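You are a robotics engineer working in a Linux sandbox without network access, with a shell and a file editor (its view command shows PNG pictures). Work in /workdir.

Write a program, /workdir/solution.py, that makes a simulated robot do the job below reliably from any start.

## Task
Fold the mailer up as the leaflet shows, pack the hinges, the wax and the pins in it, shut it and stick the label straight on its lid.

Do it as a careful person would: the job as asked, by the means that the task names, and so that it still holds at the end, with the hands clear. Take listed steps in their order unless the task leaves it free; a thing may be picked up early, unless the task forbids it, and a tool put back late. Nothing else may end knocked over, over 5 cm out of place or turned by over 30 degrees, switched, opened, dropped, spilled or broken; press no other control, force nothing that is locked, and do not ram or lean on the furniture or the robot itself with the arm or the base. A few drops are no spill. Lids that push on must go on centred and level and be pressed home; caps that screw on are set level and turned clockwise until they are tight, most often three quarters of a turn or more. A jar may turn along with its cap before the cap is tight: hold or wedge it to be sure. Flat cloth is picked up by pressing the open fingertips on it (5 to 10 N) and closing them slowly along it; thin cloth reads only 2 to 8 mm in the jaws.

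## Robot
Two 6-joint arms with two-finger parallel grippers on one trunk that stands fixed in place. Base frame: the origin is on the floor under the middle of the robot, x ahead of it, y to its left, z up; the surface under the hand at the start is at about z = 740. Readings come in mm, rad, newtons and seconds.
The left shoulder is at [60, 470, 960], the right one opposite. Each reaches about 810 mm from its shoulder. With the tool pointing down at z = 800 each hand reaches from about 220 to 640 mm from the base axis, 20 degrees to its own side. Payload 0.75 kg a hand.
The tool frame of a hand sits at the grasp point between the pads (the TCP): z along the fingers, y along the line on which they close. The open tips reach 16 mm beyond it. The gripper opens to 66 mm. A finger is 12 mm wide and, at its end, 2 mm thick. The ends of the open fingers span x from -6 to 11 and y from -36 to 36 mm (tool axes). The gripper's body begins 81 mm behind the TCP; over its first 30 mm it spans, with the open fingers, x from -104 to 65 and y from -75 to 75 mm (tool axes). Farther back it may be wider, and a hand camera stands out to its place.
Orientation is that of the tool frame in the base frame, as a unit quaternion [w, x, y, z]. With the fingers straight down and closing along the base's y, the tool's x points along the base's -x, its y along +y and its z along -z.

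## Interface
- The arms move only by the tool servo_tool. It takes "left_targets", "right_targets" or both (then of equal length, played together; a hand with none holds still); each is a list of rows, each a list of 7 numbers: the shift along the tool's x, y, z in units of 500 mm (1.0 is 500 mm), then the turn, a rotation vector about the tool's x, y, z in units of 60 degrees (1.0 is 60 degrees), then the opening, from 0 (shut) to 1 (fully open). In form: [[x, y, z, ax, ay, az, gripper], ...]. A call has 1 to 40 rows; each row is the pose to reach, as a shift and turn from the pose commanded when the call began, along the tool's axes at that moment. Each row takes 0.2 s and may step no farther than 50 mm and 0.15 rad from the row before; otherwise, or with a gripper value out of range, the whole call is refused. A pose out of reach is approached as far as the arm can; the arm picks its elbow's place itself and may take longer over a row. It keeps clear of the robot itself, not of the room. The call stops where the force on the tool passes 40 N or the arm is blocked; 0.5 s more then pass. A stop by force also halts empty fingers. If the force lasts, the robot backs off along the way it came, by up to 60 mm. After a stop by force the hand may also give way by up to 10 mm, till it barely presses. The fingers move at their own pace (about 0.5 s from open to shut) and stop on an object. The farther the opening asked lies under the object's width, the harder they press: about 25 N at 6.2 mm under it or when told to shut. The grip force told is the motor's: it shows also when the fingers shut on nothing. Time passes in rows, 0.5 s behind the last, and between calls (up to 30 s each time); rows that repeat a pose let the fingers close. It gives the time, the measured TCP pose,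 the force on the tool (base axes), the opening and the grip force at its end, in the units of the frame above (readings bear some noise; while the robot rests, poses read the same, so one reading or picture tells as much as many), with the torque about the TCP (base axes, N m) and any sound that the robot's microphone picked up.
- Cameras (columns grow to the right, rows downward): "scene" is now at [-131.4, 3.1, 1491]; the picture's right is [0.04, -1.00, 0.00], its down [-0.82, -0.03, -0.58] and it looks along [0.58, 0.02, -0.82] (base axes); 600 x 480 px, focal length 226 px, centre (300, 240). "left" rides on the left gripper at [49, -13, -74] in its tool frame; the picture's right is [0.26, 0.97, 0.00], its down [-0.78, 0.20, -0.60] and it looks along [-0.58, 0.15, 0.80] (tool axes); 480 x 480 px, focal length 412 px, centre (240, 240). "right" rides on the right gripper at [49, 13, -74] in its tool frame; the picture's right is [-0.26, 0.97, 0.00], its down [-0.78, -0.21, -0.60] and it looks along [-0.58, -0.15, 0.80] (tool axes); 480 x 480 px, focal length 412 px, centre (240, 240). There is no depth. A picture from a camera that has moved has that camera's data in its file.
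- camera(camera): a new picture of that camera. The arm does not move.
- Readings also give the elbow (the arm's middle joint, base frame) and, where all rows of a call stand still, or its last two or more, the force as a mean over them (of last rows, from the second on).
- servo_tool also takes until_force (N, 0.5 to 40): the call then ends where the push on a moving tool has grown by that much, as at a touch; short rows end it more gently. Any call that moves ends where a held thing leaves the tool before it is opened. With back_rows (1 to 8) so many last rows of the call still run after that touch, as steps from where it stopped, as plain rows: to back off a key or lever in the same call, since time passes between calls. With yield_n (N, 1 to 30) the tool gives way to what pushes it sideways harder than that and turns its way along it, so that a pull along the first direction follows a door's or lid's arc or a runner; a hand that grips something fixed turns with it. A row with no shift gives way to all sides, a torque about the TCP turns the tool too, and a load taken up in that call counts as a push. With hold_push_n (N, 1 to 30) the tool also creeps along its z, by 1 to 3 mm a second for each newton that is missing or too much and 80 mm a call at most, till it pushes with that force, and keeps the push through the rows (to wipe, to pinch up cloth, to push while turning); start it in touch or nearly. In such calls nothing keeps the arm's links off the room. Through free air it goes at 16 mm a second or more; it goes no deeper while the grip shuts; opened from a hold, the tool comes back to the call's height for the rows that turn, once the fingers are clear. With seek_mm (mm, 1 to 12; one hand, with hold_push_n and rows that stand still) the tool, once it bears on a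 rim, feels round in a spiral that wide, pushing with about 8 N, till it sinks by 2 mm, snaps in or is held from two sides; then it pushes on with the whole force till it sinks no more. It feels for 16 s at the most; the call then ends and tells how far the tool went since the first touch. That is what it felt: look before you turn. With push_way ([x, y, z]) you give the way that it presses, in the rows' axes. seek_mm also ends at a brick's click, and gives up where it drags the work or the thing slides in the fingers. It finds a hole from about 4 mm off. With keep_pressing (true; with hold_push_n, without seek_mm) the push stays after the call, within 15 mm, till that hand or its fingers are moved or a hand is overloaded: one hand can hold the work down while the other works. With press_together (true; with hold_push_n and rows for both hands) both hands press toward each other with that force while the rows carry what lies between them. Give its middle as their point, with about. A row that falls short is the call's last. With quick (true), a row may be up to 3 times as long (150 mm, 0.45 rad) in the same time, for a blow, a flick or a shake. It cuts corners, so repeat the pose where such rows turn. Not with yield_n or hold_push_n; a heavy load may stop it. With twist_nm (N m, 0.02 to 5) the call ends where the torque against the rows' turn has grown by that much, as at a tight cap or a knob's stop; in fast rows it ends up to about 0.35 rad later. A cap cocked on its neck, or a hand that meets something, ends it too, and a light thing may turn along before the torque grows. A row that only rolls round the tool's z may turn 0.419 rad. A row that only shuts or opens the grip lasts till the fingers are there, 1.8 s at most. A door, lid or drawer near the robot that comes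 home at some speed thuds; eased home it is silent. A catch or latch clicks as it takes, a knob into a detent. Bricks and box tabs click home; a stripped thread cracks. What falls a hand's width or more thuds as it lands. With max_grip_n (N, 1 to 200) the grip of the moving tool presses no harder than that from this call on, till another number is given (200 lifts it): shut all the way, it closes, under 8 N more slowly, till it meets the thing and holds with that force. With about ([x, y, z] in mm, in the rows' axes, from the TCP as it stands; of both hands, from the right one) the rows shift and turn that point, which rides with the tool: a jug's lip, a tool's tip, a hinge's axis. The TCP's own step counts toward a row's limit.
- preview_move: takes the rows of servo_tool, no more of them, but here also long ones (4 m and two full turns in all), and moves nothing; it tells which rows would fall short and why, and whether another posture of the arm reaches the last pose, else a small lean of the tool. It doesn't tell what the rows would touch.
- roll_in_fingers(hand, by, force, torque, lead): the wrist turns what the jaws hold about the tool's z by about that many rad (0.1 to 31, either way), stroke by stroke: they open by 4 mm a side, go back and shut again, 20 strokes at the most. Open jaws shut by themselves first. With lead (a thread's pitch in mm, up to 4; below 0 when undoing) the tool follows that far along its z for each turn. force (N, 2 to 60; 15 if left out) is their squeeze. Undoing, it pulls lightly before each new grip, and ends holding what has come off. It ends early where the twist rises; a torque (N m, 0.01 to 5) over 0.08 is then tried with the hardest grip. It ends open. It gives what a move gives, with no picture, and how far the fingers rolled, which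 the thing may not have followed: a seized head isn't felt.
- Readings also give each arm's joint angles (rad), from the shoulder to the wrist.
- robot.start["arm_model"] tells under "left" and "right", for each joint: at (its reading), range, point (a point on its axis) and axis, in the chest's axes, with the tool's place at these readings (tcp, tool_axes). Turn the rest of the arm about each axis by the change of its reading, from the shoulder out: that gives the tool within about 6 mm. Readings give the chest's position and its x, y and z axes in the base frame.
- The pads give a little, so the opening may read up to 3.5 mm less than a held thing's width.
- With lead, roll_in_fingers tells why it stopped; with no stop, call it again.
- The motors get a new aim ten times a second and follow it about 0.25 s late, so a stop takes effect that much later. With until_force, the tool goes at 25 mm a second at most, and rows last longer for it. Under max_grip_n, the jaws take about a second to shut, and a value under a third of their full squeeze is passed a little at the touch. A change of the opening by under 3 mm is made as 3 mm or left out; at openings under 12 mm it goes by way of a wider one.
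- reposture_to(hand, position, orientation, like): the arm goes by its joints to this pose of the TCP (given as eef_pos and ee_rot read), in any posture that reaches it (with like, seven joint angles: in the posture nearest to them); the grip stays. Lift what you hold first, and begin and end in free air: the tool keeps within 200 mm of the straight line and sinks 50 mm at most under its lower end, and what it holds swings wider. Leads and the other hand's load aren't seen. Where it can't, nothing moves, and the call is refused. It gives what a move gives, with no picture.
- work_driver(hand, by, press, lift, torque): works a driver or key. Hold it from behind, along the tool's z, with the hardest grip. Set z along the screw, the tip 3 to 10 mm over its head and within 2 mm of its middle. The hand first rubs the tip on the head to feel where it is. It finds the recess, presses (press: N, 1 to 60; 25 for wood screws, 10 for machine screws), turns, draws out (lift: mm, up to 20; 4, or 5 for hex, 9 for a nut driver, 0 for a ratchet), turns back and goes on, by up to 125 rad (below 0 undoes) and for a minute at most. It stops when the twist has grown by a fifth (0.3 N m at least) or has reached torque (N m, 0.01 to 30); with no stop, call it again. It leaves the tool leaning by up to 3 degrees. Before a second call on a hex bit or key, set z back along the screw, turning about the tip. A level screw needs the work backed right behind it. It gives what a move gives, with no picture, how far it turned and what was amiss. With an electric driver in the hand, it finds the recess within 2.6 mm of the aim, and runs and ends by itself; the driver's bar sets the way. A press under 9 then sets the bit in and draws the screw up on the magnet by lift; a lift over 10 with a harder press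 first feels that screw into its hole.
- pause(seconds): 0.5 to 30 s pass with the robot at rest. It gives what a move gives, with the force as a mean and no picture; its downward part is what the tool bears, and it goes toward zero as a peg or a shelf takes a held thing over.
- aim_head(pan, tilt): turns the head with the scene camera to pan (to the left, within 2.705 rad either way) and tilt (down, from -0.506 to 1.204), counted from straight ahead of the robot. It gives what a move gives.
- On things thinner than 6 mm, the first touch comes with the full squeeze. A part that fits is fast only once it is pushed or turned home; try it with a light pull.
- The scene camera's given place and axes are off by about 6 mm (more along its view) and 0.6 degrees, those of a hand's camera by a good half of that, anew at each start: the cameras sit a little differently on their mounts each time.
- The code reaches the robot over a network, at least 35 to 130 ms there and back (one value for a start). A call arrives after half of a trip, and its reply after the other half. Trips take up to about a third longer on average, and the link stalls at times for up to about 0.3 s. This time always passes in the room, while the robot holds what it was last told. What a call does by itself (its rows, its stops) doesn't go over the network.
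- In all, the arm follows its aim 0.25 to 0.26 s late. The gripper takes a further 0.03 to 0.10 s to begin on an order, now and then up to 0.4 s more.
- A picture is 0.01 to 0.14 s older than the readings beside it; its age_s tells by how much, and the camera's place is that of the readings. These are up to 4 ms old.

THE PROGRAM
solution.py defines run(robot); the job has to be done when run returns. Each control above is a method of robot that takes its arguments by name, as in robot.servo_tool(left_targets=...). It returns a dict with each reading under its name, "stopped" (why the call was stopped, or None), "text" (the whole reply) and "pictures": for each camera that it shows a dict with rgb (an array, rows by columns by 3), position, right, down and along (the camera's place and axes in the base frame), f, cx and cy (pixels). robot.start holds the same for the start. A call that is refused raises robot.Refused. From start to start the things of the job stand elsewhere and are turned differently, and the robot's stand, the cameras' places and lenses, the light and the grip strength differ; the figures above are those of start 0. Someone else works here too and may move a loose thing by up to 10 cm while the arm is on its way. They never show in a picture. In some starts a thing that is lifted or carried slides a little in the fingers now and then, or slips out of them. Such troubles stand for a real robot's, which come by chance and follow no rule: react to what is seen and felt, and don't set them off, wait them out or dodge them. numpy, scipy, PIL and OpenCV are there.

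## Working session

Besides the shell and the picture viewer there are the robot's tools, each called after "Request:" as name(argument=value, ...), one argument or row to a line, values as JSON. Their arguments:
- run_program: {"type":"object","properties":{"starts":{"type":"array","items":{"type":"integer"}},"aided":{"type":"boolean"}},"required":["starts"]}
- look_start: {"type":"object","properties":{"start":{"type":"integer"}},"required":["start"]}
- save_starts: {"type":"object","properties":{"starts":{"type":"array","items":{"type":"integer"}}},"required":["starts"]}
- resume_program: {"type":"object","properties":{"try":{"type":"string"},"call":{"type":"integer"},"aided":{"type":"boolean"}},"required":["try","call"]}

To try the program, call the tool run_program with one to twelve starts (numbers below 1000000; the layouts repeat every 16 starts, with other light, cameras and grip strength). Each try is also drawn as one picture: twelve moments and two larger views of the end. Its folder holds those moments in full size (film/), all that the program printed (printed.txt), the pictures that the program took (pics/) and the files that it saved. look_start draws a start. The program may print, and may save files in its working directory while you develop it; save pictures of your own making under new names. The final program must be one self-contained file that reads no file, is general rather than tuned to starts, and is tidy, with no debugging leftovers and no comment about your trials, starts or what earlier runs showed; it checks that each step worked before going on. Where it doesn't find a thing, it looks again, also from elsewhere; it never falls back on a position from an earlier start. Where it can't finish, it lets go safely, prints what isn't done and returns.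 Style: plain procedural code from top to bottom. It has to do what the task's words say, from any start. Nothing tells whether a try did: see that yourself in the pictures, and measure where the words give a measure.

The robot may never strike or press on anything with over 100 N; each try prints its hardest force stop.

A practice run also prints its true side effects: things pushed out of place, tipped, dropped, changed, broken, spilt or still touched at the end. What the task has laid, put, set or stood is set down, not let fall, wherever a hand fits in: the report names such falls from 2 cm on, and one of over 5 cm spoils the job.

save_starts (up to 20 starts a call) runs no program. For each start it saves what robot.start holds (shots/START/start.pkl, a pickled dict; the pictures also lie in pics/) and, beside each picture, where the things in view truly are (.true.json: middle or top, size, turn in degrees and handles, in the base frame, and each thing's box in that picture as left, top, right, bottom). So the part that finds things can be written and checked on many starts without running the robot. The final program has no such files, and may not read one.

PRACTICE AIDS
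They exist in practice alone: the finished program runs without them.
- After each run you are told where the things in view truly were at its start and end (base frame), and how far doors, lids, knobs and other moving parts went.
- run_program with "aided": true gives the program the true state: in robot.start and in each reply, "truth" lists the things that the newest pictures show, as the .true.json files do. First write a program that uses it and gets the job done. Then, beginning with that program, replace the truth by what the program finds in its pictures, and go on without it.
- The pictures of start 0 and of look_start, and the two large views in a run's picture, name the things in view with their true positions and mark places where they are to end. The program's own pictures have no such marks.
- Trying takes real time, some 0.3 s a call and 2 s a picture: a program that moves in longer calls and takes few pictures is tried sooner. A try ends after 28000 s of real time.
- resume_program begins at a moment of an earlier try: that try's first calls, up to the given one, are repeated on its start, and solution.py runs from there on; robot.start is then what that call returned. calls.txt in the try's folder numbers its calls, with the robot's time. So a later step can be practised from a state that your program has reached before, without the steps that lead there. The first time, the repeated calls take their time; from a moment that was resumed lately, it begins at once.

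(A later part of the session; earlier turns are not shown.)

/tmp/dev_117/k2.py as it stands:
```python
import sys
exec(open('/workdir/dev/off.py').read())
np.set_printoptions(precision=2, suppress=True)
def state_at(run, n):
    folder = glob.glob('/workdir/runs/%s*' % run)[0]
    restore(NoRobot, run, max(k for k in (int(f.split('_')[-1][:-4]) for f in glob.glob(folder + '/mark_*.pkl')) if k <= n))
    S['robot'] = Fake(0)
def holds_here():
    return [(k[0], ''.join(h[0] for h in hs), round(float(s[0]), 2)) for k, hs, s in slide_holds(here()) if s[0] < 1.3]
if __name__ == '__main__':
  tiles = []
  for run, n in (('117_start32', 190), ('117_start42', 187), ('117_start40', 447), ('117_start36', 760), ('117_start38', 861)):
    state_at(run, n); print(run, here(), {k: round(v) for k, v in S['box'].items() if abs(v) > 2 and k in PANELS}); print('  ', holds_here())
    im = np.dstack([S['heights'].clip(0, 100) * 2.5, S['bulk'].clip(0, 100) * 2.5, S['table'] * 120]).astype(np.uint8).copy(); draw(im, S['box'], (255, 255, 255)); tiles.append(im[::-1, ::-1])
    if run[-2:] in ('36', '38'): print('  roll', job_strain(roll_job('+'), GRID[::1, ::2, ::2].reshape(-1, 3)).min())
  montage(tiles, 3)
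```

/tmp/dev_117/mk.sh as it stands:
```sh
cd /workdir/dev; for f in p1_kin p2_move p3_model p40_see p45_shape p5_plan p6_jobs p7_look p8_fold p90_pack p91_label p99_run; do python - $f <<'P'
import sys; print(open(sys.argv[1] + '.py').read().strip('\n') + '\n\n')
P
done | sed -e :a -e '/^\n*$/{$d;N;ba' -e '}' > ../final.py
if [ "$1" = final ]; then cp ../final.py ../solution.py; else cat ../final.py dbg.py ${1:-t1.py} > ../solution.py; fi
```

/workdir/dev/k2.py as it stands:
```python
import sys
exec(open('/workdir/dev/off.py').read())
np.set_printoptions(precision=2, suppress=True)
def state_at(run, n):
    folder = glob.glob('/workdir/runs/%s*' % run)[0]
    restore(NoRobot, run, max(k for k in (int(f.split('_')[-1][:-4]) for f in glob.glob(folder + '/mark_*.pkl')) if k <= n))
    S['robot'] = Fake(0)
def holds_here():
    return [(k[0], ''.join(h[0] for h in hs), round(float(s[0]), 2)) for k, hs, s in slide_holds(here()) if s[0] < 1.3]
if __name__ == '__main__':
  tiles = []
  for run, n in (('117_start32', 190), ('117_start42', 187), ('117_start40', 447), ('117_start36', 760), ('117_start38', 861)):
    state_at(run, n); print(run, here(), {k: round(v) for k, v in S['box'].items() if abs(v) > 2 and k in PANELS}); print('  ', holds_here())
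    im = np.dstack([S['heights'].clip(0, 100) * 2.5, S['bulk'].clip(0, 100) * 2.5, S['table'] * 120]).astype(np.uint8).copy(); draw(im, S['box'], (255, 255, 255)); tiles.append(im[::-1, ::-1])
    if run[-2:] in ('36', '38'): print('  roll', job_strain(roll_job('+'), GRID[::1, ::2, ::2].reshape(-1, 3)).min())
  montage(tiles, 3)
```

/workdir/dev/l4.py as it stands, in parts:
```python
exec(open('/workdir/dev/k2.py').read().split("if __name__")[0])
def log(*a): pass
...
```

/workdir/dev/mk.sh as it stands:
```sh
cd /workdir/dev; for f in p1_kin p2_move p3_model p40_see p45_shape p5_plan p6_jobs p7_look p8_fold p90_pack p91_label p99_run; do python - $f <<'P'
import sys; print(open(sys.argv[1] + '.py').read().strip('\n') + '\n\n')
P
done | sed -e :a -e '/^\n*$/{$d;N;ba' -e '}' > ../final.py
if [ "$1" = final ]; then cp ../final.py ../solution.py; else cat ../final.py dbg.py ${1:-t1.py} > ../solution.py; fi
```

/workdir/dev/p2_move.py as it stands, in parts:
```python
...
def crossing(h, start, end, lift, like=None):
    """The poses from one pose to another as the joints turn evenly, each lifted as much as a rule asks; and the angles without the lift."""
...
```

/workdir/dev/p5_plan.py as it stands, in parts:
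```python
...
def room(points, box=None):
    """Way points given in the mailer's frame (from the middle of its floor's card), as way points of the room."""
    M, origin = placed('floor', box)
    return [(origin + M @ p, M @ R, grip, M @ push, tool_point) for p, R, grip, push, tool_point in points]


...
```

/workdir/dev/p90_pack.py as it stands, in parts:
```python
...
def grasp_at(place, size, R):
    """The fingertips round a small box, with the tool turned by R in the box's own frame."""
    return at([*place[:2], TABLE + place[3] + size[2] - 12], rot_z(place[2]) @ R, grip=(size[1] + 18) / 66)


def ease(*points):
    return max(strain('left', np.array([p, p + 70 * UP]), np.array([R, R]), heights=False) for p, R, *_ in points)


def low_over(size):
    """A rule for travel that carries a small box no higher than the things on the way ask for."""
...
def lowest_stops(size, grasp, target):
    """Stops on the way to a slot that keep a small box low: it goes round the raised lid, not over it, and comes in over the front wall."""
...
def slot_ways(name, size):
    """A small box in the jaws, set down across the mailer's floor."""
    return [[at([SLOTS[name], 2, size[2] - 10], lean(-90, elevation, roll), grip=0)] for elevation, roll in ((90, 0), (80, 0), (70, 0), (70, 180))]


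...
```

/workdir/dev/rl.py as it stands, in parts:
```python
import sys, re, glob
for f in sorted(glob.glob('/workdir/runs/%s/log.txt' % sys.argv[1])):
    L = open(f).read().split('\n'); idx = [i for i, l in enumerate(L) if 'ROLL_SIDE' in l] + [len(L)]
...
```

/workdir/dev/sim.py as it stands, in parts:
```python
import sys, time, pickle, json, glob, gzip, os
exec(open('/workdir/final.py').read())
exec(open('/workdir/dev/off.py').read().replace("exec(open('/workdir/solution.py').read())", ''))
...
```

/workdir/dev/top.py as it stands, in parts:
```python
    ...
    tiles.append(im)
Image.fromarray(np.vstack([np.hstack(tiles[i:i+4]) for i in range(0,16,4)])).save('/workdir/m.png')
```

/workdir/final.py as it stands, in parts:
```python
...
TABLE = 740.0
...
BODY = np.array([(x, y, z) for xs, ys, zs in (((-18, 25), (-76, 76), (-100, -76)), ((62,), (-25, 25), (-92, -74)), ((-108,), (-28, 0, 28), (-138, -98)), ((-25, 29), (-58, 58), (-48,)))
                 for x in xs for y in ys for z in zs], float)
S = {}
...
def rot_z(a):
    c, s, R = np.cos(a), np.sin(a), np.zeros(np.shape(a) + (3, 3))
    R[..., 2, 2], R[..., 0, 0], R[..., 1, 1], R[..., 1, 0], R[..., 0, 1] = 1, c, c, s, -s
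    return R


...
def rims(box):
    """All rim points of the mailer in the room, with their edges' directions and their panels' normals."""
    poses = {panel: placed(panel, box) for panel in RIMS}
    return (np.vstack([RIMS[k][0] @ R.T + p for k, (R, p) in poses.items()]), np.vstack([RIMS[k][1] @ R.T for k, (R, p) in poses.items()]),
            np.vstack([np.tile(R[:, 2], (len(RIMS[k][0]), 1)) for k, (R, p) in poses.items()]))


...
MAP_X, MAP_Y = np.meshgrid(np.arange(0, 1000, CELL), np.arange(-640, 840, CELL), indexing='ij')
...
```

```bash
cd /workdir; cat dev/p8_fold.py; cat dev/p99_run.py
```

```text
def with_push(point, push):
    return (*point[:3], np.asarray(push, float), point[4])


def with_grip(point, width):
    return (*point[:2], width / 66, *point[3:])


def shifted(point, shift):
    return (point[0] + shift, *point[1:])


def backed(point, distance):
    return shifted(point, -distance * point[1][:, 2])


def press_on(h, point, force=12):
    travel(h, shifted(point, 60 * UP), shifted(point, 10 * UP))
    settle(h)
    move(h, point, with_push(point, -force * UP), step=5)


def lift_off(*hands, height=90):
    """Takes the push off where the hands have got to, and lifts them."""
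    poses = {h: true_fk(h, joints(h)) for h in hands}
    together({h: [at(p + lift * UP, R, np.zeros(3)) for lift in (4, height)] for h, (p, R) in poses.items()}, 20)


def plan_slide(path, failures):
    """The hold that takes the mailer farthest along the path, and each hand's way points. Holds that have failed or strain the arm count for less."""
    best, turned = (0,), np.abs(wrap(path[:, 2] - path[0, 2])) > 0.15
    for number, (kind, hands, strains) in enumerate(slide_holds(path)):
        jumps = np.max([np.abs(np.diff(ik(h, p, R), axis=0, prepend=ik(h, p[:1], R[:1]))).max(1) for h, (p, R, *_) in hands.items()], 0)
        for limit, worth in ((0.99, 1), (1.08, 0.25), (1.2, 0.02)):
            n = np.argmax(np.r_[(strains > limit) | (jumps > 2) | (turned & (kind == 'fingers')), True])
            ways = {h: [(p[k], R[k], *rest) for k in range(n)] for h, (p, R, *rest) in hands.items()}
            gain = gap(path[:n], path[0]).max(initial=0) * worth * 0.3 ** (failures.count(number) + (kind == 'fingers') / 2)
            best = max(best, (round(gain, 3), -strains[:n].max(initial=0), number, kind, ways), key=lambda option: option[:2])
    return best[2:] if best[0] > 0 else None


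def drag(ways):
    """Fingertips press on the card and pull it along."""
    for h in HANDS:
        press_on(h, ways[h][0]) if h in ways else park(h)
    pulls = {h: [with_push(b, 5.5 * (b[0] - a[0]) / max(np.linalg.norm(b[0] - a[0]), 8) - 12 * UP) for a, b in zip(way, way[1:])] for h, way in ways.items()}
    count = len(next(iter(pulls.values())))
    for k in range(0, count - 1, 4):
        together({h: pull[k:min(k + 4, count - 1)] for h, pull in pulls.items()})
    follow({h: pull[-1:] for h, pull in pulls.items()}, 5)


def carry_along(h, points):
    """The jaws take a standing panel by its edge and draw the mailer along."""
    park(other(h))
    travel(h, with_grip(backed(points[0], 45), 44), with_grip(points[0], 44))
    settle(h)
    jaws(h, 0, 15)
    move(h, *points[1:], step=12)
    settle(h)
    jaws(h, 44)
    move(h, with_grip(backed(points[-1], 40), 44))


def slide(path, hold, failures):
    """Slides the mailer along the path, as far as one hold will take it. Tells whether that was all the way."""
    number, kind, ways = hold
    (h, points), bumped = next(iter(ways.items())), False
    try:
        carry_along(h, points) if kind == 'jaws' else drag(ways)
    except Bumped:
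        bumped = True
    p, R = true_fk(h, joints(h))
    reached = np.argmin([np.linalg.norm(p - p1) + 100 * np.linalg.norm(logm(R.T @ R1)) for p1, R1, *_ in points]) if bumped else len(points) - 1
    S['box'].update(zip(('x', 'y', 'yaw'), path[reached]))
    back_out() if bumped else lift_off(*ways)
    locate()
    if gap(here()[0], path[len(points) - 1]) > 0.6 * gap(path[0], path[len(points) - 1]):
        failures.append(number)
    return len(points) == len(path)


def bring(jobs, later=(), also=(), limit=0.93):
    """Sees to it that the mailer lies where one of the jobs can be done, and those in also; after a bump, with more ease. Gives that job's number."""
    limit, failures = 0.6 if S['bumped'] else limit, []
    for slides in range(17):
        strains = [job_strain(job, here())[0] for job in jobs]
        if slides == 16 or max([min(strains)] + [job_strain(job, here())[0] for job in also if slides < 8]) < limit:
            break
        for h in HANDS:
            park(h)
        map_things(look('scene'))
        path = route(jobs, later, also)
        hold = (gap(path[0], path[-1]) > 1.5 or min(strains) > 0.93 + 0.02 * slides) and len(path) > 1 and plan_slide(path, failures)
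        if not hold:
            break
        limit = 0.93 if slide(path, hold, failures) else 0.6
    S['bumped'] = False
    if min(strains) > 1.2:
        raise Failed('the mailer cannot be brought to a place for the next step')
    return int(np.argmin(strains))


def work(what, left, action, tries=4, needed=True):
    """Goes at a step, with a new look after each go, till nothing of it is left."""
    for _ in range(tries):
        parts = left()
        if not parts:
            return
        try:
            action(parts)
        except (Bumped, S['robot'].Refused):
            back_out()
        locate()
    if needed and left():
        raise Failed(what)


def under(angle, *panels):
    return [panel for panel in panels if S['box'][panel] < angle]


def lying(*flaps):
    """Those of the flaps whose free edge lies too low for a fingertip to get under it."""
    heights = rims(S['box'])[0][:, 2] - TABLE
    return [flap for flap in flaps if heights[RIM_OWNER == flap].max() < (12.5 if flap == 'front' else 9.5)]


def pinch_up(flaps):
    """Pinches a flat flap's edge against the card, and tips the hand so that the edge lifts and stays a little raised."""
    flap = flaps[bring([[pinch_ways(flap)] for flap in flaps], {'tuck': [back_job()], 'front': [front_job()]}.get(flaps[0], [ear_job('back ear' + end) for end in '-+']))]
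    h, way = choose([pinch_ways(flap)])
    (p, R0, _, _, tip), _, (_, R1, _, _, _) = room(way)
    out, spin, span = crease(flap)[1], logm(R0.T @ R1) / 38, max(PANELS[flap][3] + 7.5, 58)
    foot = p + R0 @ tip + (0, 2, -2, 3.5, -3.5)[S['pinched'].count(flap) % 5] * out
    S['pinched'].append(flap)

    def tipped(point, degrees, width, grip, force):
        """The inner fingertip at a point; with a negative width, the outer one."""
        return at(point, R0 @ expm(spin * degrees), tip * [1, width / 66, 1], grip / 66, -force * UP)

    def feel(point, degrees, width):
        move(h, *[tipped(point + lift * UP, degrees, width, 66, force) for lift, force in ((4, 0), (0, 0), (0, 6))], step=6)
        height = where(h, tip * [1, width / 66, 1])[2]
        move(h, tipped(point + 4 * UP, degrees, width, 66, 0))
        return height

    park(other(h))
    travel(h, tipped(foot + 72 * out + 5 * UP, -7, -66, 66, 0))
    settle(h)
    table, foot[2] = feel(foot + 72 * out - 3 * UP, -7, -66), feel(foot, 8, 66)
    level = np.clip(2.4 - np.degrees((foot[2] - table) / 66), -3, 3)
    move(h, tipped(foot + 5 * UP, level, 66, 66, 0), step=6)
    settle(h)
    move(h, tipped(foot, level, 66, 66, 0), tipped(foot, level, 66, 66, 6), step=4)
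    jaws(h, span, 25)
    foot[:2], S['aim'][h] = where(h, tip * [1, span / 66, 1])[:2], joints(h)
    move(h, *[tipped(foot, level, span, span, force) for force in (6, 20)])
    S['trim'][h] = (S['aim'][h] - joints(h)) * [0, 0, 0, 1, 0, 0]
    w = jaws(h, span - 8, 10) + 1.5
    move(h, *[tipped(foot, level + a, w, w - 8, 20) for a in (1, 2, 3, 4, 6, 9, 13, 17)], tipped(foot, 23, w - 1, w - 8, 20), tipped(foot, 38, w - 2, w - 8, 16))
    held = S['reply'][h + '_gripper_force'] > 2.5
    wait(6 if held else 0.5)
    move(h, tipped(foot, 24, w - 1, w - 8, 14), *[tipped(foot, 24, min(w + 7, 66), min(w + 7, 66), force) for force in (12, 6)])
    S['trim'][h] = np.zeros(6)
    lift_off(h, height=60)
    expect({flap: 18.0 if held else 1.0})


def lift_flaps(*flaps):
    work('a flap would not lift off the table', lambda: lying(*flaps), pinch_up, 2 + 2 * len(flaps), needed=False)


def follow(ways, most):
    """Takes hands through their way points against springy loads: what a hand falls short, it makes up by pushing, up to a force."""
    extra, stages = {h: np.zeros(3) for h in ways}, list(zip(*ways.values()))
    for k, goals in enumerate(stages):
        for _ in range(5 if k == len(stages) - 1 else 2):
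            together({h: [with_push(goal, goal[3] + extra[h])] for h, goal in zip(ways, goals)})
            worst = 0
            for h, (p, R, _, _, tip) in zip(ways, goals):
                short, J = p + R @ tip - where(h, tip), jacobian(h, S['aim'][h], tip)[:3]
                short[2] *= short[2] > 0 or where(h, tip)[2] > TABLE + 10
                short -= np.clip(short, -1.2, 1.2)
                push = extra[h] + 800 * np.linalg.solve(J / STIFFNESS @ J.T, short)
                extra[h], worst = push * most / max(np.linalg.norm(push), most), max(worst, np.linalg.norm(short))
            if worst < (1.5 if k == len(stages) - 1 else 4):
                break


def stroke(h, points, most=5):
    follow({h: points}, most)


def take_up(job):
    """The other hand holds the mailer down, and the working hand goes to the beginning of its way."""
    h, way, holder = choose(job)
    points, holder = room(way), room(holder)
    park(h)
    press_on(other(h), holder[0], 15)
    travel(h, shifted(points[0], 15 * UP), points[0])
    settle(h)
    return h, points, holder


def draw_back(h, *points):
    move(h, *[with_push(point, (0, 0, 0)) for point in points], step=15)
    park(h)
    lift_off(other(h))


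def fold_back(_):
    """Folds the back wall well past upright, since card springs back; the holding hand meanwhile bends the lid out of the way."""
    lift_flaps('tuck')
    bring([back_job()], [[pinch_ways('front')], front_job()])
    raised = S['box']['back'] > 17
    h, points, holder = take_up([[way[12 * raised:] for way in back_ways()], back_job()[1]])
    expect({'back': 86.0, 'lid': -35.0, 'back ear-': -20.0, 'back ear+': -20.0}, {'back': 45.0, 'lid': 3.0, 'back ear-': 0.0, 'back ear+': 0.0})
    if not raised:
        stroke(h, points[1:9])
        wait(6)
        move(h, *points[9:13], step=18)
    move(h, *points[-8:-6], step=12)
    stroke(h, points[-6:], 10)
    move(other(h), with_push(holder[1], -12 * UP), step=8)
    wait(8)
    draw_back(h, points[-4], points[-7], points[-8])


def fold_front(_):
    lift_flaps('front')
    bring([front_job()], limit=0.7)
    h, points, _ = take_up(front_job())
    expect({'front': 88.0}, {'front': 55.0})
    stroke(h, points[1:], 10)
    wait(8)
    draw_back(h, points[7], points[6], shifted(points[6], 25 * crease('front')[1]))


def fold_ear(ears):
    ready = [ear for ear in ears if ear.startswith('back') or 'back ear' + ear[-1] not in ears]
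    ear = ready[bring([ear_job(ear) for ear in ready], [ear_job(ear) for ear in ears if ear not in ready] + [roll_job('-'), roll_job('+')])]
    h, points, _ = take_up(ear_job(ear))
    expect({ear: 87.0, ear.split()[0]: S['box'][ear.split()[0]] - 3}, {ear: 45.0})
    stroke(h, points[1:], 4)
    wait(8)
    draw_back(h, points[6], points[5], points[3])


def square_up(_):
    """Draws the ears of one end together, which sets the front and back walls upright."""
    bring([[square_ways()]])
    h, way = choose([square_ways()])
    park(other(h))
    press_on(h, room(way)[0], 10)
    jaws(h, 36, 10)
    lift_off(h)
    expect({'front': 85.0, 'back': 85.0})


def roll_side(ends):
    """One hand rolls the side over and pins it by its ridge; the other squeezes the inner wall upright; then the ridge is pressed till the tabs click."""
    lift_flaps(*['inner' + end for end in ends])
    if len(under(14, 'outer-', 'outer+')) == 2:
        bring([roll_job(end) for end in ends], also=[[square_ways()]])
        work('the walls lean out', lambda: under(84, 'front', 'back'), square_up, 1, needed=False)
    ends = [end for end in ends if S['box']['outer' + end] > 14] or ends
    end = ends[bring([roll_job(end) for end in ends], [wing_job('-'), wing_job('+')] * (len(unrolled()) == 1))]
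    h, points, helper = take_up(roll_job(end))
    g, (pin, ridge), clicks = other(h), points[-2:], S['clicks']
    move(h, *points[1:8], step=12)
    settle(h)
    sprung = {'outer' + end: 50.0, 'top' + end: 58.0, 'inner' + end: 35.0}
    home = {panel + end: 90.0 for panel in ('outer', 'top', 'inner', 'front ear', 'back ear')}
    expect(sprung, dict(zip(sprung, (50.0, 30.0, 90.0))), dict(zip(sprung, (22.0, 5.0, 65.0))), home)
    stroke(h, points[8:-2])
    move(h, pin, step=9)
    if np.linalg.norm((where(h, pin[4]) - pin[0] - pin[1] @ pin[4]) / [18, 18, 10]) > 1:
        raise Bumped('the finger is not on the ridge')
    lift_off(g, height=15)
    move(g, *helper[1:4], max_grip_n=15)
    settle(g)
    move(g, *helper[4:6], step=9)
    for pin in (pin, ridge, ridge):
        lock_side(h, pin, ridge, helper)
        if S['clicks'] > clicks:
            expect(dict(home, front=88.0, back=88.0), sprung)
            break
    jaws(g, 50)
    lift_off(g, height=60)
    lift_off(h, height=40)
    park(g)


def lock_side(h, pin, ridge, helper):
    """The helping hand takes the side over from the pinning one and squeezes it; the pinning one comes back to press."""
    g, clicks, over = other(h), S['clicks'], with_push(shifted(ridge, 14 * UP), 0 * UP)
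    move(h, pin, step=9)
    move(g, helper[6], step=9, max_grip_n=15)
    move(h, *[with_push(backed(shifted(pin, 14 * UP), distance), 0 * UP) for distance in (0, 60)], step=12)
    move(g, helper[7], step=9)
    move(g, with_grip(helper[8], 12), step=5, max_grip_n=30)
    move(g, with_grip(helper[9], max(jaws(g, 0, 30) - 2, 6)), step=9, max_grip_n=6)
    move(h, backed(over, 60), over, step=15)
    settle(h)
    move(h, with_push(ridge, 0 * UP), step=3)
    for force in range(8, 27, 2):
        move(h, with_push(ridge, ridge[3] * [0.25, 0.25, 0] - force * UP), step=5)
        if where(h, ridge[4])[2] < TABLE + 42:
            raise Bumped('the ridge is not under the finger')
        if S['clicks'] >= clicks + 2 or S['reply'][h + '_force'][2] > 31:
            break


def turn_flap(h, points):
    """Takes a flap of the lid in the jaws, turns it through the way points and holds it there for a while."""
    travel(h, with_push(with_grip(backed(points[0], 50), 48), 0 * UP), with_push(with_grip(points[0], 48), 0 * UP))
    settle(h)
    jaws(h, 0, 20)
    stroke(h, points[1:])
    wait(3)


def fold_wing(wings):
    wing = wings[bring([wing_job(wing[-1]) for wing in wings], [pack_job(), tuck_job(), shut_job(), label_job()])]
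    h, way, holder = choose(wing_job(wing[-1]))
    points = room(way)
    park(h)
    press_on(other(h), room(holder)[0])
    turn_flap(h, points[:7])
    move(h, points[5], points[4], step=12)
    jaws(h, 24)
    move(h, with_grip(backed(points[4], 55), 24), with_grip(points[7], 24), points[7], points[8], step=15)
    settle(h)
    stroke(h, points[9:])
    wait(5)
    move(h, *points[12:8:-1], step=6)
    draw_back(h, points[8], points[7])
    expect({wing: 90.0, 'lid': S['box']['lid'] - 1}, {wing: 60.0})


def fold_tuck(_):
    """The last step at which the mailer can still be moved, so its place has to suit those that follow."""
    bring([tuck_job()], also=[shut_job(), label_job()] if S['box']['lid'] < -10 else [])
    h, way = choose(tuck_job())
    points = room(way)
    park(other(h))
    turn_flap(h, points[:7])
    stroke(h, points[7:])
    move(h, with_push(points[-1], 0 * UP))
    jaws(h, 30)
    move(h, with_push(with_grip(backed(points[-1], 55), 30), 0 * UP))
    expect({'lid': 3.0, 'tuck': 58.0})


def tuck_in(_):
    """One hand holds the lid half shut while the other bends the flap under it; then the lid is rocked down with the flap behind the front wall."""
    h, way, cradle = choose(shut_job(S['box']['lid'], S['box']['tuck']))
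    g, points, cradle = other(h), room(way), room(cradle)
    park(h)
    travel(g, backed(cradle[0], 110))
    travel(h, points[0])
    settle(h)
    expect({'lid': 86.0, 'tuck': 88.0}, {'lid': 51.0, 'tuck': 54.0}, {'lid': 28.0, 'tuck': 58.0})
    stroke(h, points[1:5])
    move(g, backed(cradle[0], 12), step=12)
    settle(g)
    move(g, cradle[0], step=4)
    move(h, points[5], step=6)
    follow({h: points[6:9], g: cradle[:1] * 3}, 14)
    follow({h: [with_push(point, S['push'][h]) for point in points[9:]], g: [with_push(point, S['push'][g]) for point in cradle[1:4]]}, 10)
    together({h: [with_push(backed(points[-1], 40), 0 * UP)], g: [with_push(cradle[3], S['push'][g] * UP)]})
    stroke(g, [with_push(point, S['push'][g] * 10 / max(np.linalg.norm(S['push'][g]), 10)) for point in cradle[4:]], 8)
    move(g, backed(cradle[-1], 30))
    park(g)


def press_lid():
    h, way = choose([lid_press_ways()])
    points = room(way)
    park(other(h))
    travel(h, points[0])
    settle(h)
    stroke(h, points[1:], 12)
    lift_off(h)
    expect({'lid': 90.0, 'tuck': 88.0})


def run(robot):
    begin(robot)
    S['box'] = dict(S['seen'], x=420.0, y=100.0, yaw=0.0)
    try:
        calibrate('left')
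        clear_table()
        if len(blank_views('right')[0]) < 100:
            locate()
            bring([middle_job()], [[pinch_ways('tuck')], back_job()])
        calibrate('right')
        find_label()
        locate()
        work('the back wall does not stand', lambda: under(70, 'back'), fold_back)
        work('the back wall leans out', lambda: under(81, 'back'), fold_back, 1, needed=False)
        work('the front wall does not stand', lambda: under(70, 'front'), fold_front)
        work('the front wall leans out', lambda: under(84, 'front'), fold_front, 2, needed=False)
        lift_flaps('inner-', 'inner+')
        work('an ear does not stay in', lambda: under(65, 'back ear-', 'front ear-', 'back ear+', 'front ear+'), fold_ear, 10)
        work('a side wall does not lock', unrolled, roll_side, 7)
        S['fast'] = ['front', 'back', 'outer-', 'outer+']
        S['box'].update({panel: 90.0 for panel in S['fast']})
        work('a wing of the lid does not stay in', lambda: under(79, 'wing-', 'wing+'), fold_wing, 6)
        for name in SLOTS:
            pack(name)
        locate()
        work('the tuck flap does not stay bent', lambda: under(48, 'tuck'), fold_tuck)
        work('the lid does not stay shut', lambda: under(78, 'lid'), tuck_in)
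        press_lid()
        locate()
        stick_label()
        print('Done: the mailer is folded, packed, shut and labelled.')
    except (Failed, Bumped, robot.Refused) as reason:
        print('Not done, from this step on:', reason)
    S['label_grip'] = None
    back_out()
```

```bash
cd /workdir; cat dev/p91_label.py; cat dev/p7_look.py
```

```text
LABEL = np.array([(-45, -35, 0), (45, -35, 0), (45, 35, 0), (-45, 35, 0)], float)
LABEL_SPOT = np.array([20, 1.75, 56.5])


def snap(view, image, corners, spread, reaches):
    """Shifts and turns the corners of a convex thing till its outline lies where the image falls off. Also gives the share of the outline found."""
    middle, x = corners.mean(0), np.zeros(6)

    def moved(x):
        return middle + (corners - middle) @ expm(x[3:] * np.radians(spread[3:])).T + x[:3] * spread[:3]

    for reach in reaches:
        ends = cv2.convexHull(project(view, moved(x)).astype(np.float32), returnPoints=False).ravel()
        a, b, t = np.repeat(ends, 16), np.repeat(np.roll(ends, -1), 16), np.tile(np.linspace(0.08, 0.92, 16), len(ends))[:, None]

        def outline(x):
            pixels = project(view, moved(x))
            return pixels[a] + t * (pixels[b] - pixels[a]), pixels[b] - pixels[a]

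        points, along = outline(x)
        n, steps = along[:, ::-1] * [1, -1] / np.linalg.norm(along, axis=1, keepdims=True), np.arange(-reach - 1.5, reach + 1.6, 0.5)
        line = sample(image, points[:, None] + n[:, None] * steps[:, None])
        drop = np.nan_to_num(line[:, :-6] - line[:, 6:])
        target, found = points + n * steps[3 + drop.argmax(1)][:, None], drop.max(1) > 0.15
        fit = least_squares(lambda x: np.r_[((outline(x)[0] - target) * n).sum(1)[found], x], x, loss='cauchy', f_scale=max(reach / 5, 0.7), max_nfev=20)
        x = fit.x
    return moved(x), (np.abs(fit.fun[:-6]) < 1.5).sum() / len(a)


def whiteness(view):
    """How light the darkest colour is, with print closed over."""
    return cv2.morphologyEx(np.log(view['rgb'].min(2)), cv2.MORPH_CLOSE, disk(1 if view['name'] == 'scene' else 9))


def peel_way(azimuth, roll, corner, first, last):
    """The jaws take a free corner of the label and turn it back over the feeder's edge, since it only peels at a wide angle."""
    stages = [(a, a, 7 + a / 50) for a in np.linspace(first, last, 7)] + [(last, 116, 15), (last, 116, 24), (70, 105, 60), (55, 95, 100)]
    way = [at([corner, -11 - radius * np.cos(np.radians(a)), 72 + radius * np.sin(np.radians(a))], lean(azimuth, 0, roll, -tilt), grip=0) for tilt, a, radius in stages]
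    return [backed(way[0], 35)] + way


def lay_way(azimuth, roll, corner):
    """The label in the jaws slopes down to its far edge, and lies flat once the fingertips are near the lid."""
    askew = max(abs(azimuth + 90) - 30, 0)
    return [at(LABEL_SPOT + [corner, -18, lift + askew / 6], lean(azimuth, 0, roll, -22 - askew / 5), grip=0) for lift in (52, 8)]


def label_grips():
    """The ways in which the right hand can peel the label off the feeder, with their prices."""
    grips, bulk, S['bulk'] = {}, S['bulk'], 0 * S['bulk']
    for azimuth in range(-150, -29, 15):
        for roll in ROLLS:
            for corner in (-35, 35):
                for first, last in ((28, 110), (42, 110), (28, 97), (42, 97)):
                    way, grip = peel_way(azimuth, roll, corner, first, last), (azimuth, roll, corner)
                    worst = strain_at('right', way, S['label'][None])[0]
                    if worst < 0.95 and (azimuth + 90) * corner > -1200:
                        grips[grip] = min(grips.get(grip, (9,)), (max(worst, 0.5) + (110 - last) / 25 + first / 200 + abs(azimuth + 90) / 300, first, last))
    S['bulk'] = bulk
    best = min(grips.values(), default=(0,))[0]
    return {grip: price for grip, price in grips.items() if price[0] < best + 0.45}


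def on_label(spots, azimuth, elevation, roll):
    """The shut fingertips on points of the label, as it is to lie on the lid."""
    return sum(hold_ways([(*LABEL_SPOT[:2] + place, azimuth, elevation, [roll]) for place in spots], 0, 56), [])


@lru_cache(None)
def tack_ways(grip):
    """The left hand presses on the label's middle and its far corners, clear of the right hand that still holds it."""
    spots, laying = [(0, 12), (-grip[2], 25), (grip[2], 26)], lay_way(*grip)[1]
    ways = [on_label(spots, grip[0] + 180 + swing, elevation, roll) for swing in (0, 25, -25, 50, -50) for elevation in (55, 68) for roll in ROLLS]
    gaps = [min(hands_apart(point, laying) for point in way) for way in ways]
    return [way for way, room_left in zip(ways, gaps) if room_left >= min(15, max(gaps))]


def lay_job(grip):
    return [[lay_way(*grip)], tack_ways(grip), 'right']


def label_job():
    return tuple(map(lay_job, S['label_grips']))


def white_patch(view, height, near, within):
    """The place and the turn (give or take a half turn) of the label-sized white patch that lies at a height near a point."""
    white = from_above(view, whiteness(view), height)
    white = np.where(np.hypot(MAP_X - near[0], MAP_Y - near[1]) < within, white, 0)
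    count, blobs, stats, middles = cv2.connectedComponentsWithStats(cv2.morphologyEx((white > white.max() - 0.25).astype(np.uint8), cv2.MORPH_OPEN, disk(1)))
    for k in sorted(range(1, count), key=lambda k: abs(stats[k, 4] * CELL ** 2 - 6300)):
        (x, y), (a, b), angle = cv2.minAreaRect(np.c_[MAP_X[blobs == k], MAP_Y[blobs == k]].astype(np.float32))
        if 65 < max(a, b) < 115 and 45 < min(a, b) < 90:
            return np.array([x, y, np.radians(angle + 90 * (a < b))])


def find_label():
    """Where the label lies on its feeder; the dark feeder tells which edge is the free one."""
    for h in HANDS:
        park(h)
    rough = white_patch(look('scene'), 75, (420, -260), 230)
    for target in ([] if rough is None else [rough[:2]] * 2) + [(x, y) for y in (-230, -330) for x in (420, 320, 520)]:
        view = look_down('right', np.r_[target, TABLE + 75], 230)
        place = white_patch(view, 75, target, 130)
        if place is not None:
            sides = [np.nanmean(sample(view['light'], project(view, np.array([(u, v, 75) for u in (-30, 0, 30)]) @ rot_z(place[2]).T + [*place[:2], TABLE]))) for v in (-50, 50)]
            corners = LABEL @ rot_z(place[2] + np.pi * (sides[0] < sides[1])).T + [*place[:2], TABLE + 75]
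            corners, share = snap(view, whiteness(view), corners, np.array([20, 20, 3, 0.5, 0.5, 15]), (14, 7, 3))
            along = corners[1] + corners[2] - corners[0] - corners[3]
            if share > 0.5:
                S['label'] = np.r_[corners.mean(0)[:2], np.arctan2(along[1], along[0])]
                S['label_grips'] = label_grips()
                return
    raise Failed('the label cannot be found on its feeder')


def on_feeder(view):
    """Whether the label's white still hides the dark feeder."""
    bed = np.array([(u, v, 75) for u in range(-30, 31, 10) for v in (5, 15, 25)]) @ rot_z(S['label'][2]).T + [*S['label'][:2], TABLE]
    return np.mean(sample(whiteness(view), project(view, bed), 0) > np.log(view['level'])) > 0.5


def peel_label(grip):
    """Peels the label off, and tells whether it has left the feeder."""
    h, (_, first, last), feeder = 'right', S['label_grips'][grip], dict(zip(('x', 'y', 'yaw'), S['label']))
    points = room(peel_way(*grip, first, last), feeder)
    park(other(h))
    travel(h, with_grip(points[0], 40))
    settle(h)
    move(h, with_grip(points[1], 40), step=6)
    settle(h)
    jaws(h, 0)
    move(h, *points[2:], step=5)
    return not on_feeder(look(h))


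def refit(view):
    """Corrects the mailer's place from one close view."""
    new_place()
    add_fit(fit_view(view, S['box'], (8, 4, 3)), 30, 0.3)


def label_on_lid(lift=0.0):
    M, origin = placed('floor')
    return origin + (LABEL + LABEL_SPOT + lift * UP) @ M.T


def label_error(corners):
    """How far a flat label's middle is from its spot on the lid, and by what angle it is askew."""
    M, origin = placed('floor')
    along = M.T @ (corners[1] + corners[2] - corners[0] - corners[3])
    return (corners.mean(0) - origin - M @ LABEL_SPOT) * [1, 1, 0], np.degrees(np.arctan2(along[1], along[0]))


def lay_label(grip):
    """The right hand lays the label on the lid and steers it straight under the left hand's camera."""
    h, g, (azimuth, roll, corner) = 'right', 'left', grip
    above, down = room(lay_way(*grip))
    travel(h, shifted(above, 30 * UP), above)
    settle(h)
    look_down(g, room([at(LABEL_SPOT + [0, 20, 5], DOWN, np.zeros(3))])[0][0], 240)
    held, height = (LABEL - [corner, -18, 0]) @ lean(azimuth, 0, roll) + TIP, (down[0] + down[1] @ TIP)[2]
    for k in range(9):
        view, (p, R) = look(g), true_fk(h, joints(h))
        refit(view)
        corners, share = snap(view, whiteness(view), p + held @ R.T, np.array([6, 6, 3, 8, 8, 10]), (30, 16, 8, 4, 3))
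        corners = corners if share > 0.4 else p + held @ R.T
        held, tip = (corners - p) @ R, where(h)
        flat = tip + (corners - tip) @ expm(np.cross(unit(np.cross(corners[1] - corners[0], corners[3] - corners[0])), UP)).T
        # Tacking draws the label a little toward the hand that holds it.
        off, skew = label_error(flat - 3 * placed('floor')[0][:, 1])
        if k > 1 and np.linalg.norm(off) < 4 and abs(skew) < 0.7:
            break
        straight, middle, (p, R) = turn(UP, -skew), flat.mean(0), aimed(h)
        goal = np.r_[(middle - off + straight @ (tip - middle))[:2], height]
        try:
            move(h, *[at(goal + lift * UP, straight @ R) for lift in ((30, 0) if k == 0 else (0,))], step=4)
            settle(h)
        except Bumped:
            height = max(height, where(h)[2]) + 5
            move(h, at([*goal[:2], height + 3], straight @ R), step=4)
        if k == 0:
            held = (label_on_lid(4) - aimed(h)[0]) @ aimed(h)[1]


def tack_label(grip):
    """The left fingertips tack the label at three points and stay on it, while the right ones slip off its corner."""
    h, g = 'right', 'left'
    middle, *corners = room(choose(lay_job(grip))[2])
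    press_on(g, middle, 10)
    for last, point in zip([middle] + corners, corners + [middle]):
        move(g, shifted(last, 10 * UP), shifted(point, 10 * UP), step=8)
        move(g, point, *[with_push(point, -10 * UP)] * 3, step=5)
    jaws(h, 8)
    p, R = aimed(h)
    move(h, at(p - 45 * R[:, 2], R, np.zeros(3)), step=5)
    lift_off(g)


def press_label():
    """Presses the label on with the fingertips, spot by spot from the middle outward; strokes would drag the light box along."""
    h, way = choose([[on_label(LABEL[:, :2], azimuth, elevation, roll) for azimuth in range(0, 360, 45) for elevation in (80, 64) for roll in ROLLS]])
    _, R, _, _, tip = way[0]

    def over(u, v, lift=0, force=0):
        return room([at(LABEL_SPOT + [u, v, lift], R, tip, 0, -force * UP)])[0]

    park(other(h))
    travel(h, over(0, 0, 10))
    for u in sorted(np.linspace(-39, 39, 9), key=abs):
        move(h, over(u, -31, 9), step=15)
        settle(h)
        dabs = [over(u, v, lift, force) for v in np.linspace(-31, 31, 9) for lift, force in ((8, 0), (0, 4), (0, 7), (0, 7), (8, 0))]
        move(h, *dabs, over(u, 31, 10), step=12)
    lift_off(h)


def label_seen():
    """How far the label on the lid is off its spot and askew, or None if it isn't there."""
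    park('right')
    view = look_down('left', label_on_lid().mean(0), 260)
    refit(view)
    corners, share = snap(view, whiteness(view), label_on_lid(-1), np.array([15, 15, 1.5, 1, 1, 10]), (30, 16, 8, 4, 3))
    return label_error(corners) if share > 0.5 else None


def put_label_on():
    """Takes the label from the feeder, unless it is in the hand already, and tacks it on the lid."""
    for h in HANDS:
        park(h)
    if not has_label('right') or on_feeder(look('scene')):
        S['label_grip'] = None
        find_label()
        bring([label_job()])
        grip = min(S['label_grips'], key=lambda grip: S['label_grips'][grip][0] + max(job_strain(lay_job(grip), here())[0], 0.5) ** 3)
        if not peel_label(grip):
            return
        S['label_grip'] = grip
    lay_label(S['label_grip'])
    tack_label(S['label_grip'])


def went_well(action):
    try:
        action()
        return True
    except (Bumped, S['robot'].Refused):
        back_out()
        locate()
        return False


def stick_label():
    for _ in range(4):
        went_well(put_label_on)
        if label_seen():
            break
    else:
        raise Failed('the label could not be laid on the lid')
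    S['label_grip'] = None
    if not any(went_well(press_label) for _ in range(3)):
        raise Failed('the label could not be pressed on')
    error = label_seen()
    if error is None or abs(error[1]) > 4:
        raise Failed('the label does not lie straight on the lid')
def viewpoints(h, targets, distances, lowest):
    """Reachable poses of a hand, clear of everything, from which its camera looks at one of the targets; with their joint angles."""
    draw, (offset, axes) = S['dice'].uniform, S['mount'][h]
    R = np.array([lean(draw(-180, 180), draw(48, 90), draw(-180, 180)) for _ in range(2500)])
    along = R @ axes[:, 2]
    p = np.array(targets)[S['dice'].integers(len(targets), size=len(R))] - along * draw(*distances, (len(R), 1)) - R @ offset
    body = p[:, None] + np.vstack([BODY, TIP]) @ R.swapaxes(1, 2)
    clear = cKDTree(rims(S['box'])[0]).query(body)[0].min(1) > 70
    good = clear & (along[:, 2] < -np.sin(np.radians(lowest))) & (strain(h, p[:, None], R[:, None]) < 0.75) & (body[..., 2].min(1) > TABLE + 95) & (p[:, 1] * SIDE[h] > -170)
    return p[good], R[good], ik(h, p[good], R[good])


def look_from(h, p, R):
    travel(h, at(p, R, np.zeros(3), 1))
    return look(h)


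def look_down(h, target, distance):
    """A picture of a point from as nearly straight above as the hand can get."""
    offset, axes = S['mount'][h]
    ways = [(frame(lean(azimuth, elevation, 0)[:, 2], rot_z(np.radians(spin))[:, 0]) @ axes.T, (90 - elevation) / 40)
            for spin in range(0, 360, 20) for azimuth, elevation in [(0, 90)] + [(a, e) for e in (78, 66, 54) for a in range(0, 360, 45)]]
    R = np.array([R for R, _ in ways])
    p = target - distance * R @ axes[:, 2] - R @ offset
    near = cKDTree(rims(S['box'])[0]).query(p[:, None] + np.vstack([BODY, TIP + [0, 35, 0], TIP - [0, 35, 0]]) @ R.swapaxes(1, 2))[0].min(1) < 40
    strains = strain(h, p[:, None], R[:, None]) + 9 * near
    k = np.argmin(np.where(strains < 0.95, np.maximum(strains, 0.5) + [price for _, price in ways] + 0.05 * np.abs(ik(h, p, R) - S['aim'][h]).max(1), 99 + strains))
    return look_from(h, p[k], R[k]) if strains[k] < 0.95 else look(h)


def find_in_scene(turns, within):
    """With both hands out of the way, finds the mailer roughly in the scene camera's picture and maps what stands round it."""
    for h in HANDS:
        park(h)
    view, box = look('scene'), S['box']
    _, box['x'], box['y'], box['yaw'] = spot_mailer(view, box['yaw'] + np.radians(np.arange(-turns, turns + 1, 4)), within)
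    new_place()
    add_fit(fit_view(view, box, (4, 3, 2)), 30, 0.3)
    map_things(view)
    return view


def add_fit(fit, count, share):
    """Corrects the mailer's place by a fitted view, if enough of the outline was found in it."""
    if fit is None or fit['good'] < count or fit['share'] < share:
        return False
    S['places'][-1]['fits'].append(fit)
    adjust(False)
    return True


def blank_views(h):
    return viewpoints(h, [spot('floor', u, v) for u in (-60, 0, 60) for v in (-20, 50, 120)], (230, 300), 48)


def calibrate(h, count=14):
    """Looks at the flat blank from many postures, and learns from that where the hand and its camera really are."""
    for _ in range(3):
        find_in_scene(180, 400)
        cal, (p, R, q) = dict(S['cal']), blank_views(h)
        if len(p) < count:
            break
        weighted, chosen, known = q * [2, 2, 2, 1.2, 1.5, 0.6], [int(np.argmin(R[:, 2] @ S['mount'][h][1][:, 2]))], 0
        while len(chosen) < count:
            chosen.append(int(np.linalg.norm(weighted[:, None] - weighted[chosen], axis=-1).min(1).argmax()))
        k = chosen[0]
        while chosen:
            k = min(chosen, key=lambda i: np.abs(q[i] - q[k]).max())
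            chosen.remove(k)
            view = look_from(h, p[k], R[k])
            box = S['box'] if known > 2 else dict(S['box'], **dict(zip(('x', 'y', 'yaw'), spot_mailer(view, S['box']['yaw'] + np.radians(np.arange(-12, 13, 3)))[1:])))
            fit = fit_view(view, box, (25, 15, 8, 4, 3, 3))
            if fit and fit['good'] > 55 and fit['share'] > 0.55:
                S['places'][-1]['fits'].append(fit)
                known += 1
                if known in (1, 2, 4, 7):
                    adjust(True)
        misfit, place = adjust(True), S['places'][-1]
        before = here()[0]
        find_in_scene(180, 400)
        if known > count / 2 and misfit < 1 and np.linalg.norm((here()[0] - before)[:2]) < 10 and abs(wrap(here()[0, 2] - before[2])) < 0.05:
            S['trained'].append(h)
            return
        place['fits'], S['cal'] = [], cal
    raise Failed('the %s hand cannot get a good look at the mailer' % h)


def expect(likely, *others):
    """Notes the angles that a step should leave some panels at, and what else may come of it."""
    S['box'].update(likely)
    S['outcomes'] = list(others)


def telling_views(h, p, R, q):
    """Pictures from two or three poses that together show most of the panels, above all of those that were worked on, as they should be and as they were."""
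    box, view, (offset, axes) = S['box'], lens(h), S['mount'][h]
    gains = np.array([np.r_[insight(camera, box), insight(camera, dict(box, **S['seen']))] for camera in (dict(view, eye=eye, axes=M) for eye, M in zip(p + R @ offset, R @ axes))])
    changed = np.array([box[panel] != S['seen'][panel] for panel in PANELS])
    wanted = np.r_[[panel not in locked(box) for panel in PANELS] + 4 * changed, 2 * changed]
    known, views, price = 0 * wanted, [], np.zeros(len(p))
    while len(views) < 3:
        worth = (3 / (known + 3) - 3 / (known + gains + 3)) @ wanted - price - 0.25 * np.abs(q - S['aim'][h]).max(1)
        if len(views) == 2 and worth.max() < 0.5:
            break
        k = worth.argmax()
        views.append(look_from(h, p[k], R[k]))
        known, price = known + gains[k], price + np.maximum(1 - np.linalg.norm(p + R @ offset - views[-1]['eye'], axis=1) / 200, 0)
    return views


def locate(h=None):
    """Finds the mailer's place and the angles of its panels by a hand's camera; where that fails, it searches more widely."""
    for search in range(4):
        if search:
            find_in_scene(40 if search < 2 else 180, 250)
        box, points = S['box'], rims(S['box'])[0]
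        middles = [(points[RIM_OWNER == panel].mean(0) + points.mean(0)) / 2 for panel in PANELS if box[panel] != S['seen'][panel]]
        choices = {hand: viewpoints(hand, [spot('floor', 0, 15), points.mean(0)] + middles, (290, 400), 50) for hand in S['trained'] if not has_label(hand)}
        if h not in choices or search or len(choices[h][0]) < 40:
            h = max(choices, key=lambda hand: len(choices[hand][0]))
        park(other(h))
        guesses = [dict(box, **angles) for angles in [{}] + S['outcomes'] + [S['seen']]]
        if len(choices[h][0]) and make_out(telling_views(h, *(values[:120] for values in choices[h])), guesses):
            S['seen'], S['outcomes'] = {panel: S['box'][panel] for panel in PANELS}, []
            return
    raise Failed('the mailer cannot be seen well enough')
```

```bash
cd /workdir; sh dev/mk.sh; cp final.py /tmp/final_sim.py; sed 's#/workdir/final.py#/tmp/final_sim.py#' dev/sim.py > /tmp/sim.py; (python /tmp/sim.py 11 13 8 1 4 9 15 0 2 3 5 6 7 10 12 14 > /tmp/sim_a.txt 2>&1 &) ; python dev/l4.py 2>&1 | head -22
```

```text
119_start44 hinges [363.  56. -60.] old n42 max 205 new n56 max 70 n>75 0 [-220.  -55.] [-45. -95.] 0.00 0.2s
119_start44 pins [363.  56. -60.] old n27 max 251 new n71 max 146 n>75 32 [-220.   15.] [  46. -125.] 0.91 0.2s
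119_start45 hinges [ 394.    5. -134.] old n39 max 301 new n32 max 68 n>75 0 [-170. -122.] [ -45. -122.] 0.66 0.2s
119_start45 pins [ 394.    5. -134.] old n42 max 209 new n36 max 68 n>75 0 [  46. -125.] 0.57 0.2s
119_start46 hinges [ 348.   -4. -182.] old n38 max 202 new n32 max 68 n>75 0 [ -45. -125.] 0.04 0.2s
119_start46 pins [ 348.   -4. -182.] old n48 max 155 new n39 max 68 n>75 0 [  46. -123.] 0.06 0.2s
119_start47 hinges [364.  54. -60.] old n25 max 212 new n41 max 70 n>75 0 [-220.  -55.] [-45. -95.] 0.00 0.2s
119_start47 pins [364.  54. -60.] old n41 max 250 new n57 max 71 n>75 0 [-220.  -55.] [  46. -125.] 0.93 0.2s
119_start48 hinges [364.  55. -60.] old n28 max 213 new n47 max 71 n>75 0 [-220.  -53.] [-45. -93.] 0.12 0.2s
119_start48 pins [364.  55. -60.] old n42 max 218 new n52 max 71 n>75 0 [-220.  -55.] [  46. -125.] 0.92 0.2s
119_start49 hinges [349.  52. -53.] old n32 max 210 new n39 max 117 n>75 15 [-170.  -53.] [-45. -93.] 0.00 0.2s
119_start49 pins [349.  53. -53.] old n44 max 203 new n45 max 111 n>75 8 [-170.  -50.] [ 46. -90.] 0.79 0.2s
119_start54 hinges [363.  56. -60.] old n28 max 209 new n47 max 71 n>75 0 [-220.  -53.] [-45. -93.] 0.20 0.2s
119_start54 pins [362.  57. -60.] old n45 max 208 new n52 max 71 n>75 0 [-220.  -53.] [ 46. -93.] 0.74 0.2s
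119_start57 hinges [330.  52. -13.] old n47 max 217 new n47 max 217 n>75 33 [-45.  -5.] 0.38 0.2s
119_start57 pins [331.  51. -12.] old n53 max 204 new n65 max 203 n>75 43 [-170.   20.] [ 46. -60.] 0.92 0.2s
119_start58 hinges [410. 112. 143.] old n33 max 317 new n69 max 193 n>75 23 [ 220. -123.] [ -45. -123.] 0.93 0.2s
119_start58 pins [410. 112. 143.] old n30 max 155 new n24 max 68 n>75 0 [  46. -123.] 0.00 0.2s
119_start59 hinges [ 360.   20. -127.] old n34 max 152 new n42 max 70 n>75 0 [ -45. -125.] 0.56 0.2s
119_start59 pins [ 360.   20. -127.] old n21 max 316 new n58 max 221 n>75 26 [-220. -122.] [  46. -122.] 0.80 0.2s
start44 111111111111111100000000000000000
start45 111111111111111100000000000000000
```

```bash
cd /workdir; cat > dev/l5.py <<'E'
exec(open('/workdir/dev/k2.py').read().split("if __name__")[0])
def log(*a): pass
ims = []
for run, name in [('119_start44','pins'),('119_start49','hinges'),('119_start57','hinges'),('119_start57','pins'),('119_start58','hinges'),('119_start59','pins')]:
    L = open('/workdir/runs/%s/log.txt' % run).read().split('\n')
    n = next(int(l.split()[0]) for l in L if ' PACK ' + name in l)
    state_at(run, n); place, size = item = S['items'][name]
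    im = np.full((500, 400, 3), 255, np.uint8)
    px = lambda p: (int((p[0] - 0) / 2), int((750 - p[1]) / 2))
    H = S['heights']
    for x, y, hh in zip(MAP_X.ravel(), MAP_Y.ravel(), H.ravel()):
        if hh > 0: cv2.circle(im, px((x, y)), 1, (int(255 - min(hh, 200)),) * 3, -1)
    for p in rims(S['box'])[0]: cv2.circle(im, px(p), 1, (0, 0, 255) if p[2] > TABLE + 60 else (0, 160, 0), -1)
    pairs = [(grasp_at(place, size, rot_z(half) @ way[0][1]), room(way)[0]) for way in slot_ways(name, size) for half in (-np.pi / 2, np.pi / 2)]
    print(run, name, ['%.2f' % ease(*p) for p in pairs])
    grasp, target = min(pairs, key=lambda pair: ease(*pair)); stops = lowest_stops(size, grasp, target); lift = low_over(size)
    for a, b in zip([grasp] + stops, stops):
        p, R, _ = crossing('left', a, b, lift)
        for pp, RR in zip(p, R):
            cv2.circle(im, px(pp), 2, (255, 0, 0) if pp[2] - target[0][2] < 75 else (255, 0, 255), -1); cv2.line(im, px(pp), px(pp + 30 * RR[:, 0]), (0, 0, 0))
    cv2.circle(im, px((60, 470)), 6, (0, 0, 0), -1); cv2.putText(im, run + name, (5, 490), 0, 0.5, (0, 0, 0))
    ims.append(im)
cv2.imwrite('/workdir/m.png', np.vstack([np.hstack(ims[:3]), np.hstack(ims[3:])]))
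print(BODY.round())
E
python dev/l5.py
```

```text
119_start44 pins ['0.84', '0.74', '0.71', '0.71', '0.74', '0.70', '0.73', '1.00']
119_start49 hinges ['1.09', '0.44', '0.98', '0.01', '9.00', '9.00', '1.33', '1.20']
119_start57 hinges ['9.00', '9.00', '9.00', '9.00', '9.00', '0.32', '9.00', '0.82']
119_start57 pins ['0.41', '0.41', '9.00', '0.72', '9.00', '1.05', '1.01', '1.01']
119_start58 hinges ['0.95', '0.95', '0.93', '0.99', '0.95', '1.07', '0.95', '1.06']
119_start59 pins ['0.82', '0.85', '0.68', '1.11', '0.49', '1.40', '0.40', '1.36']
[[ -18.  -76. -100.]
 [ -18.  -76.  -76.]
 [ -18.   76. -100.]
 [ -18.   76.  -76.]
 [  25.  -76. -100.]
 [  25.  -76.  -76.]
 [  25.   76. -100.]
 [  25.   76.  -76.]
 [  62.  -25.  -92.]
 [  62.  -25.  -74.]
 [  62.   25.  -92.]
 [  62.   25.  -74.]
 [-108.  -28. -138.]
 [-108.  -28.  -98.]
 [-108.    0. -138.]
 [-108.    0.  -98.]
 [-108.   28. -138.]
 [-108.   28.  -98.]
 [ -25.  -58.  -48.]
 [ -25.   58.  -48.]
 [  29.  -58.  -48.]
 [  29.   58.  -48.]]
```

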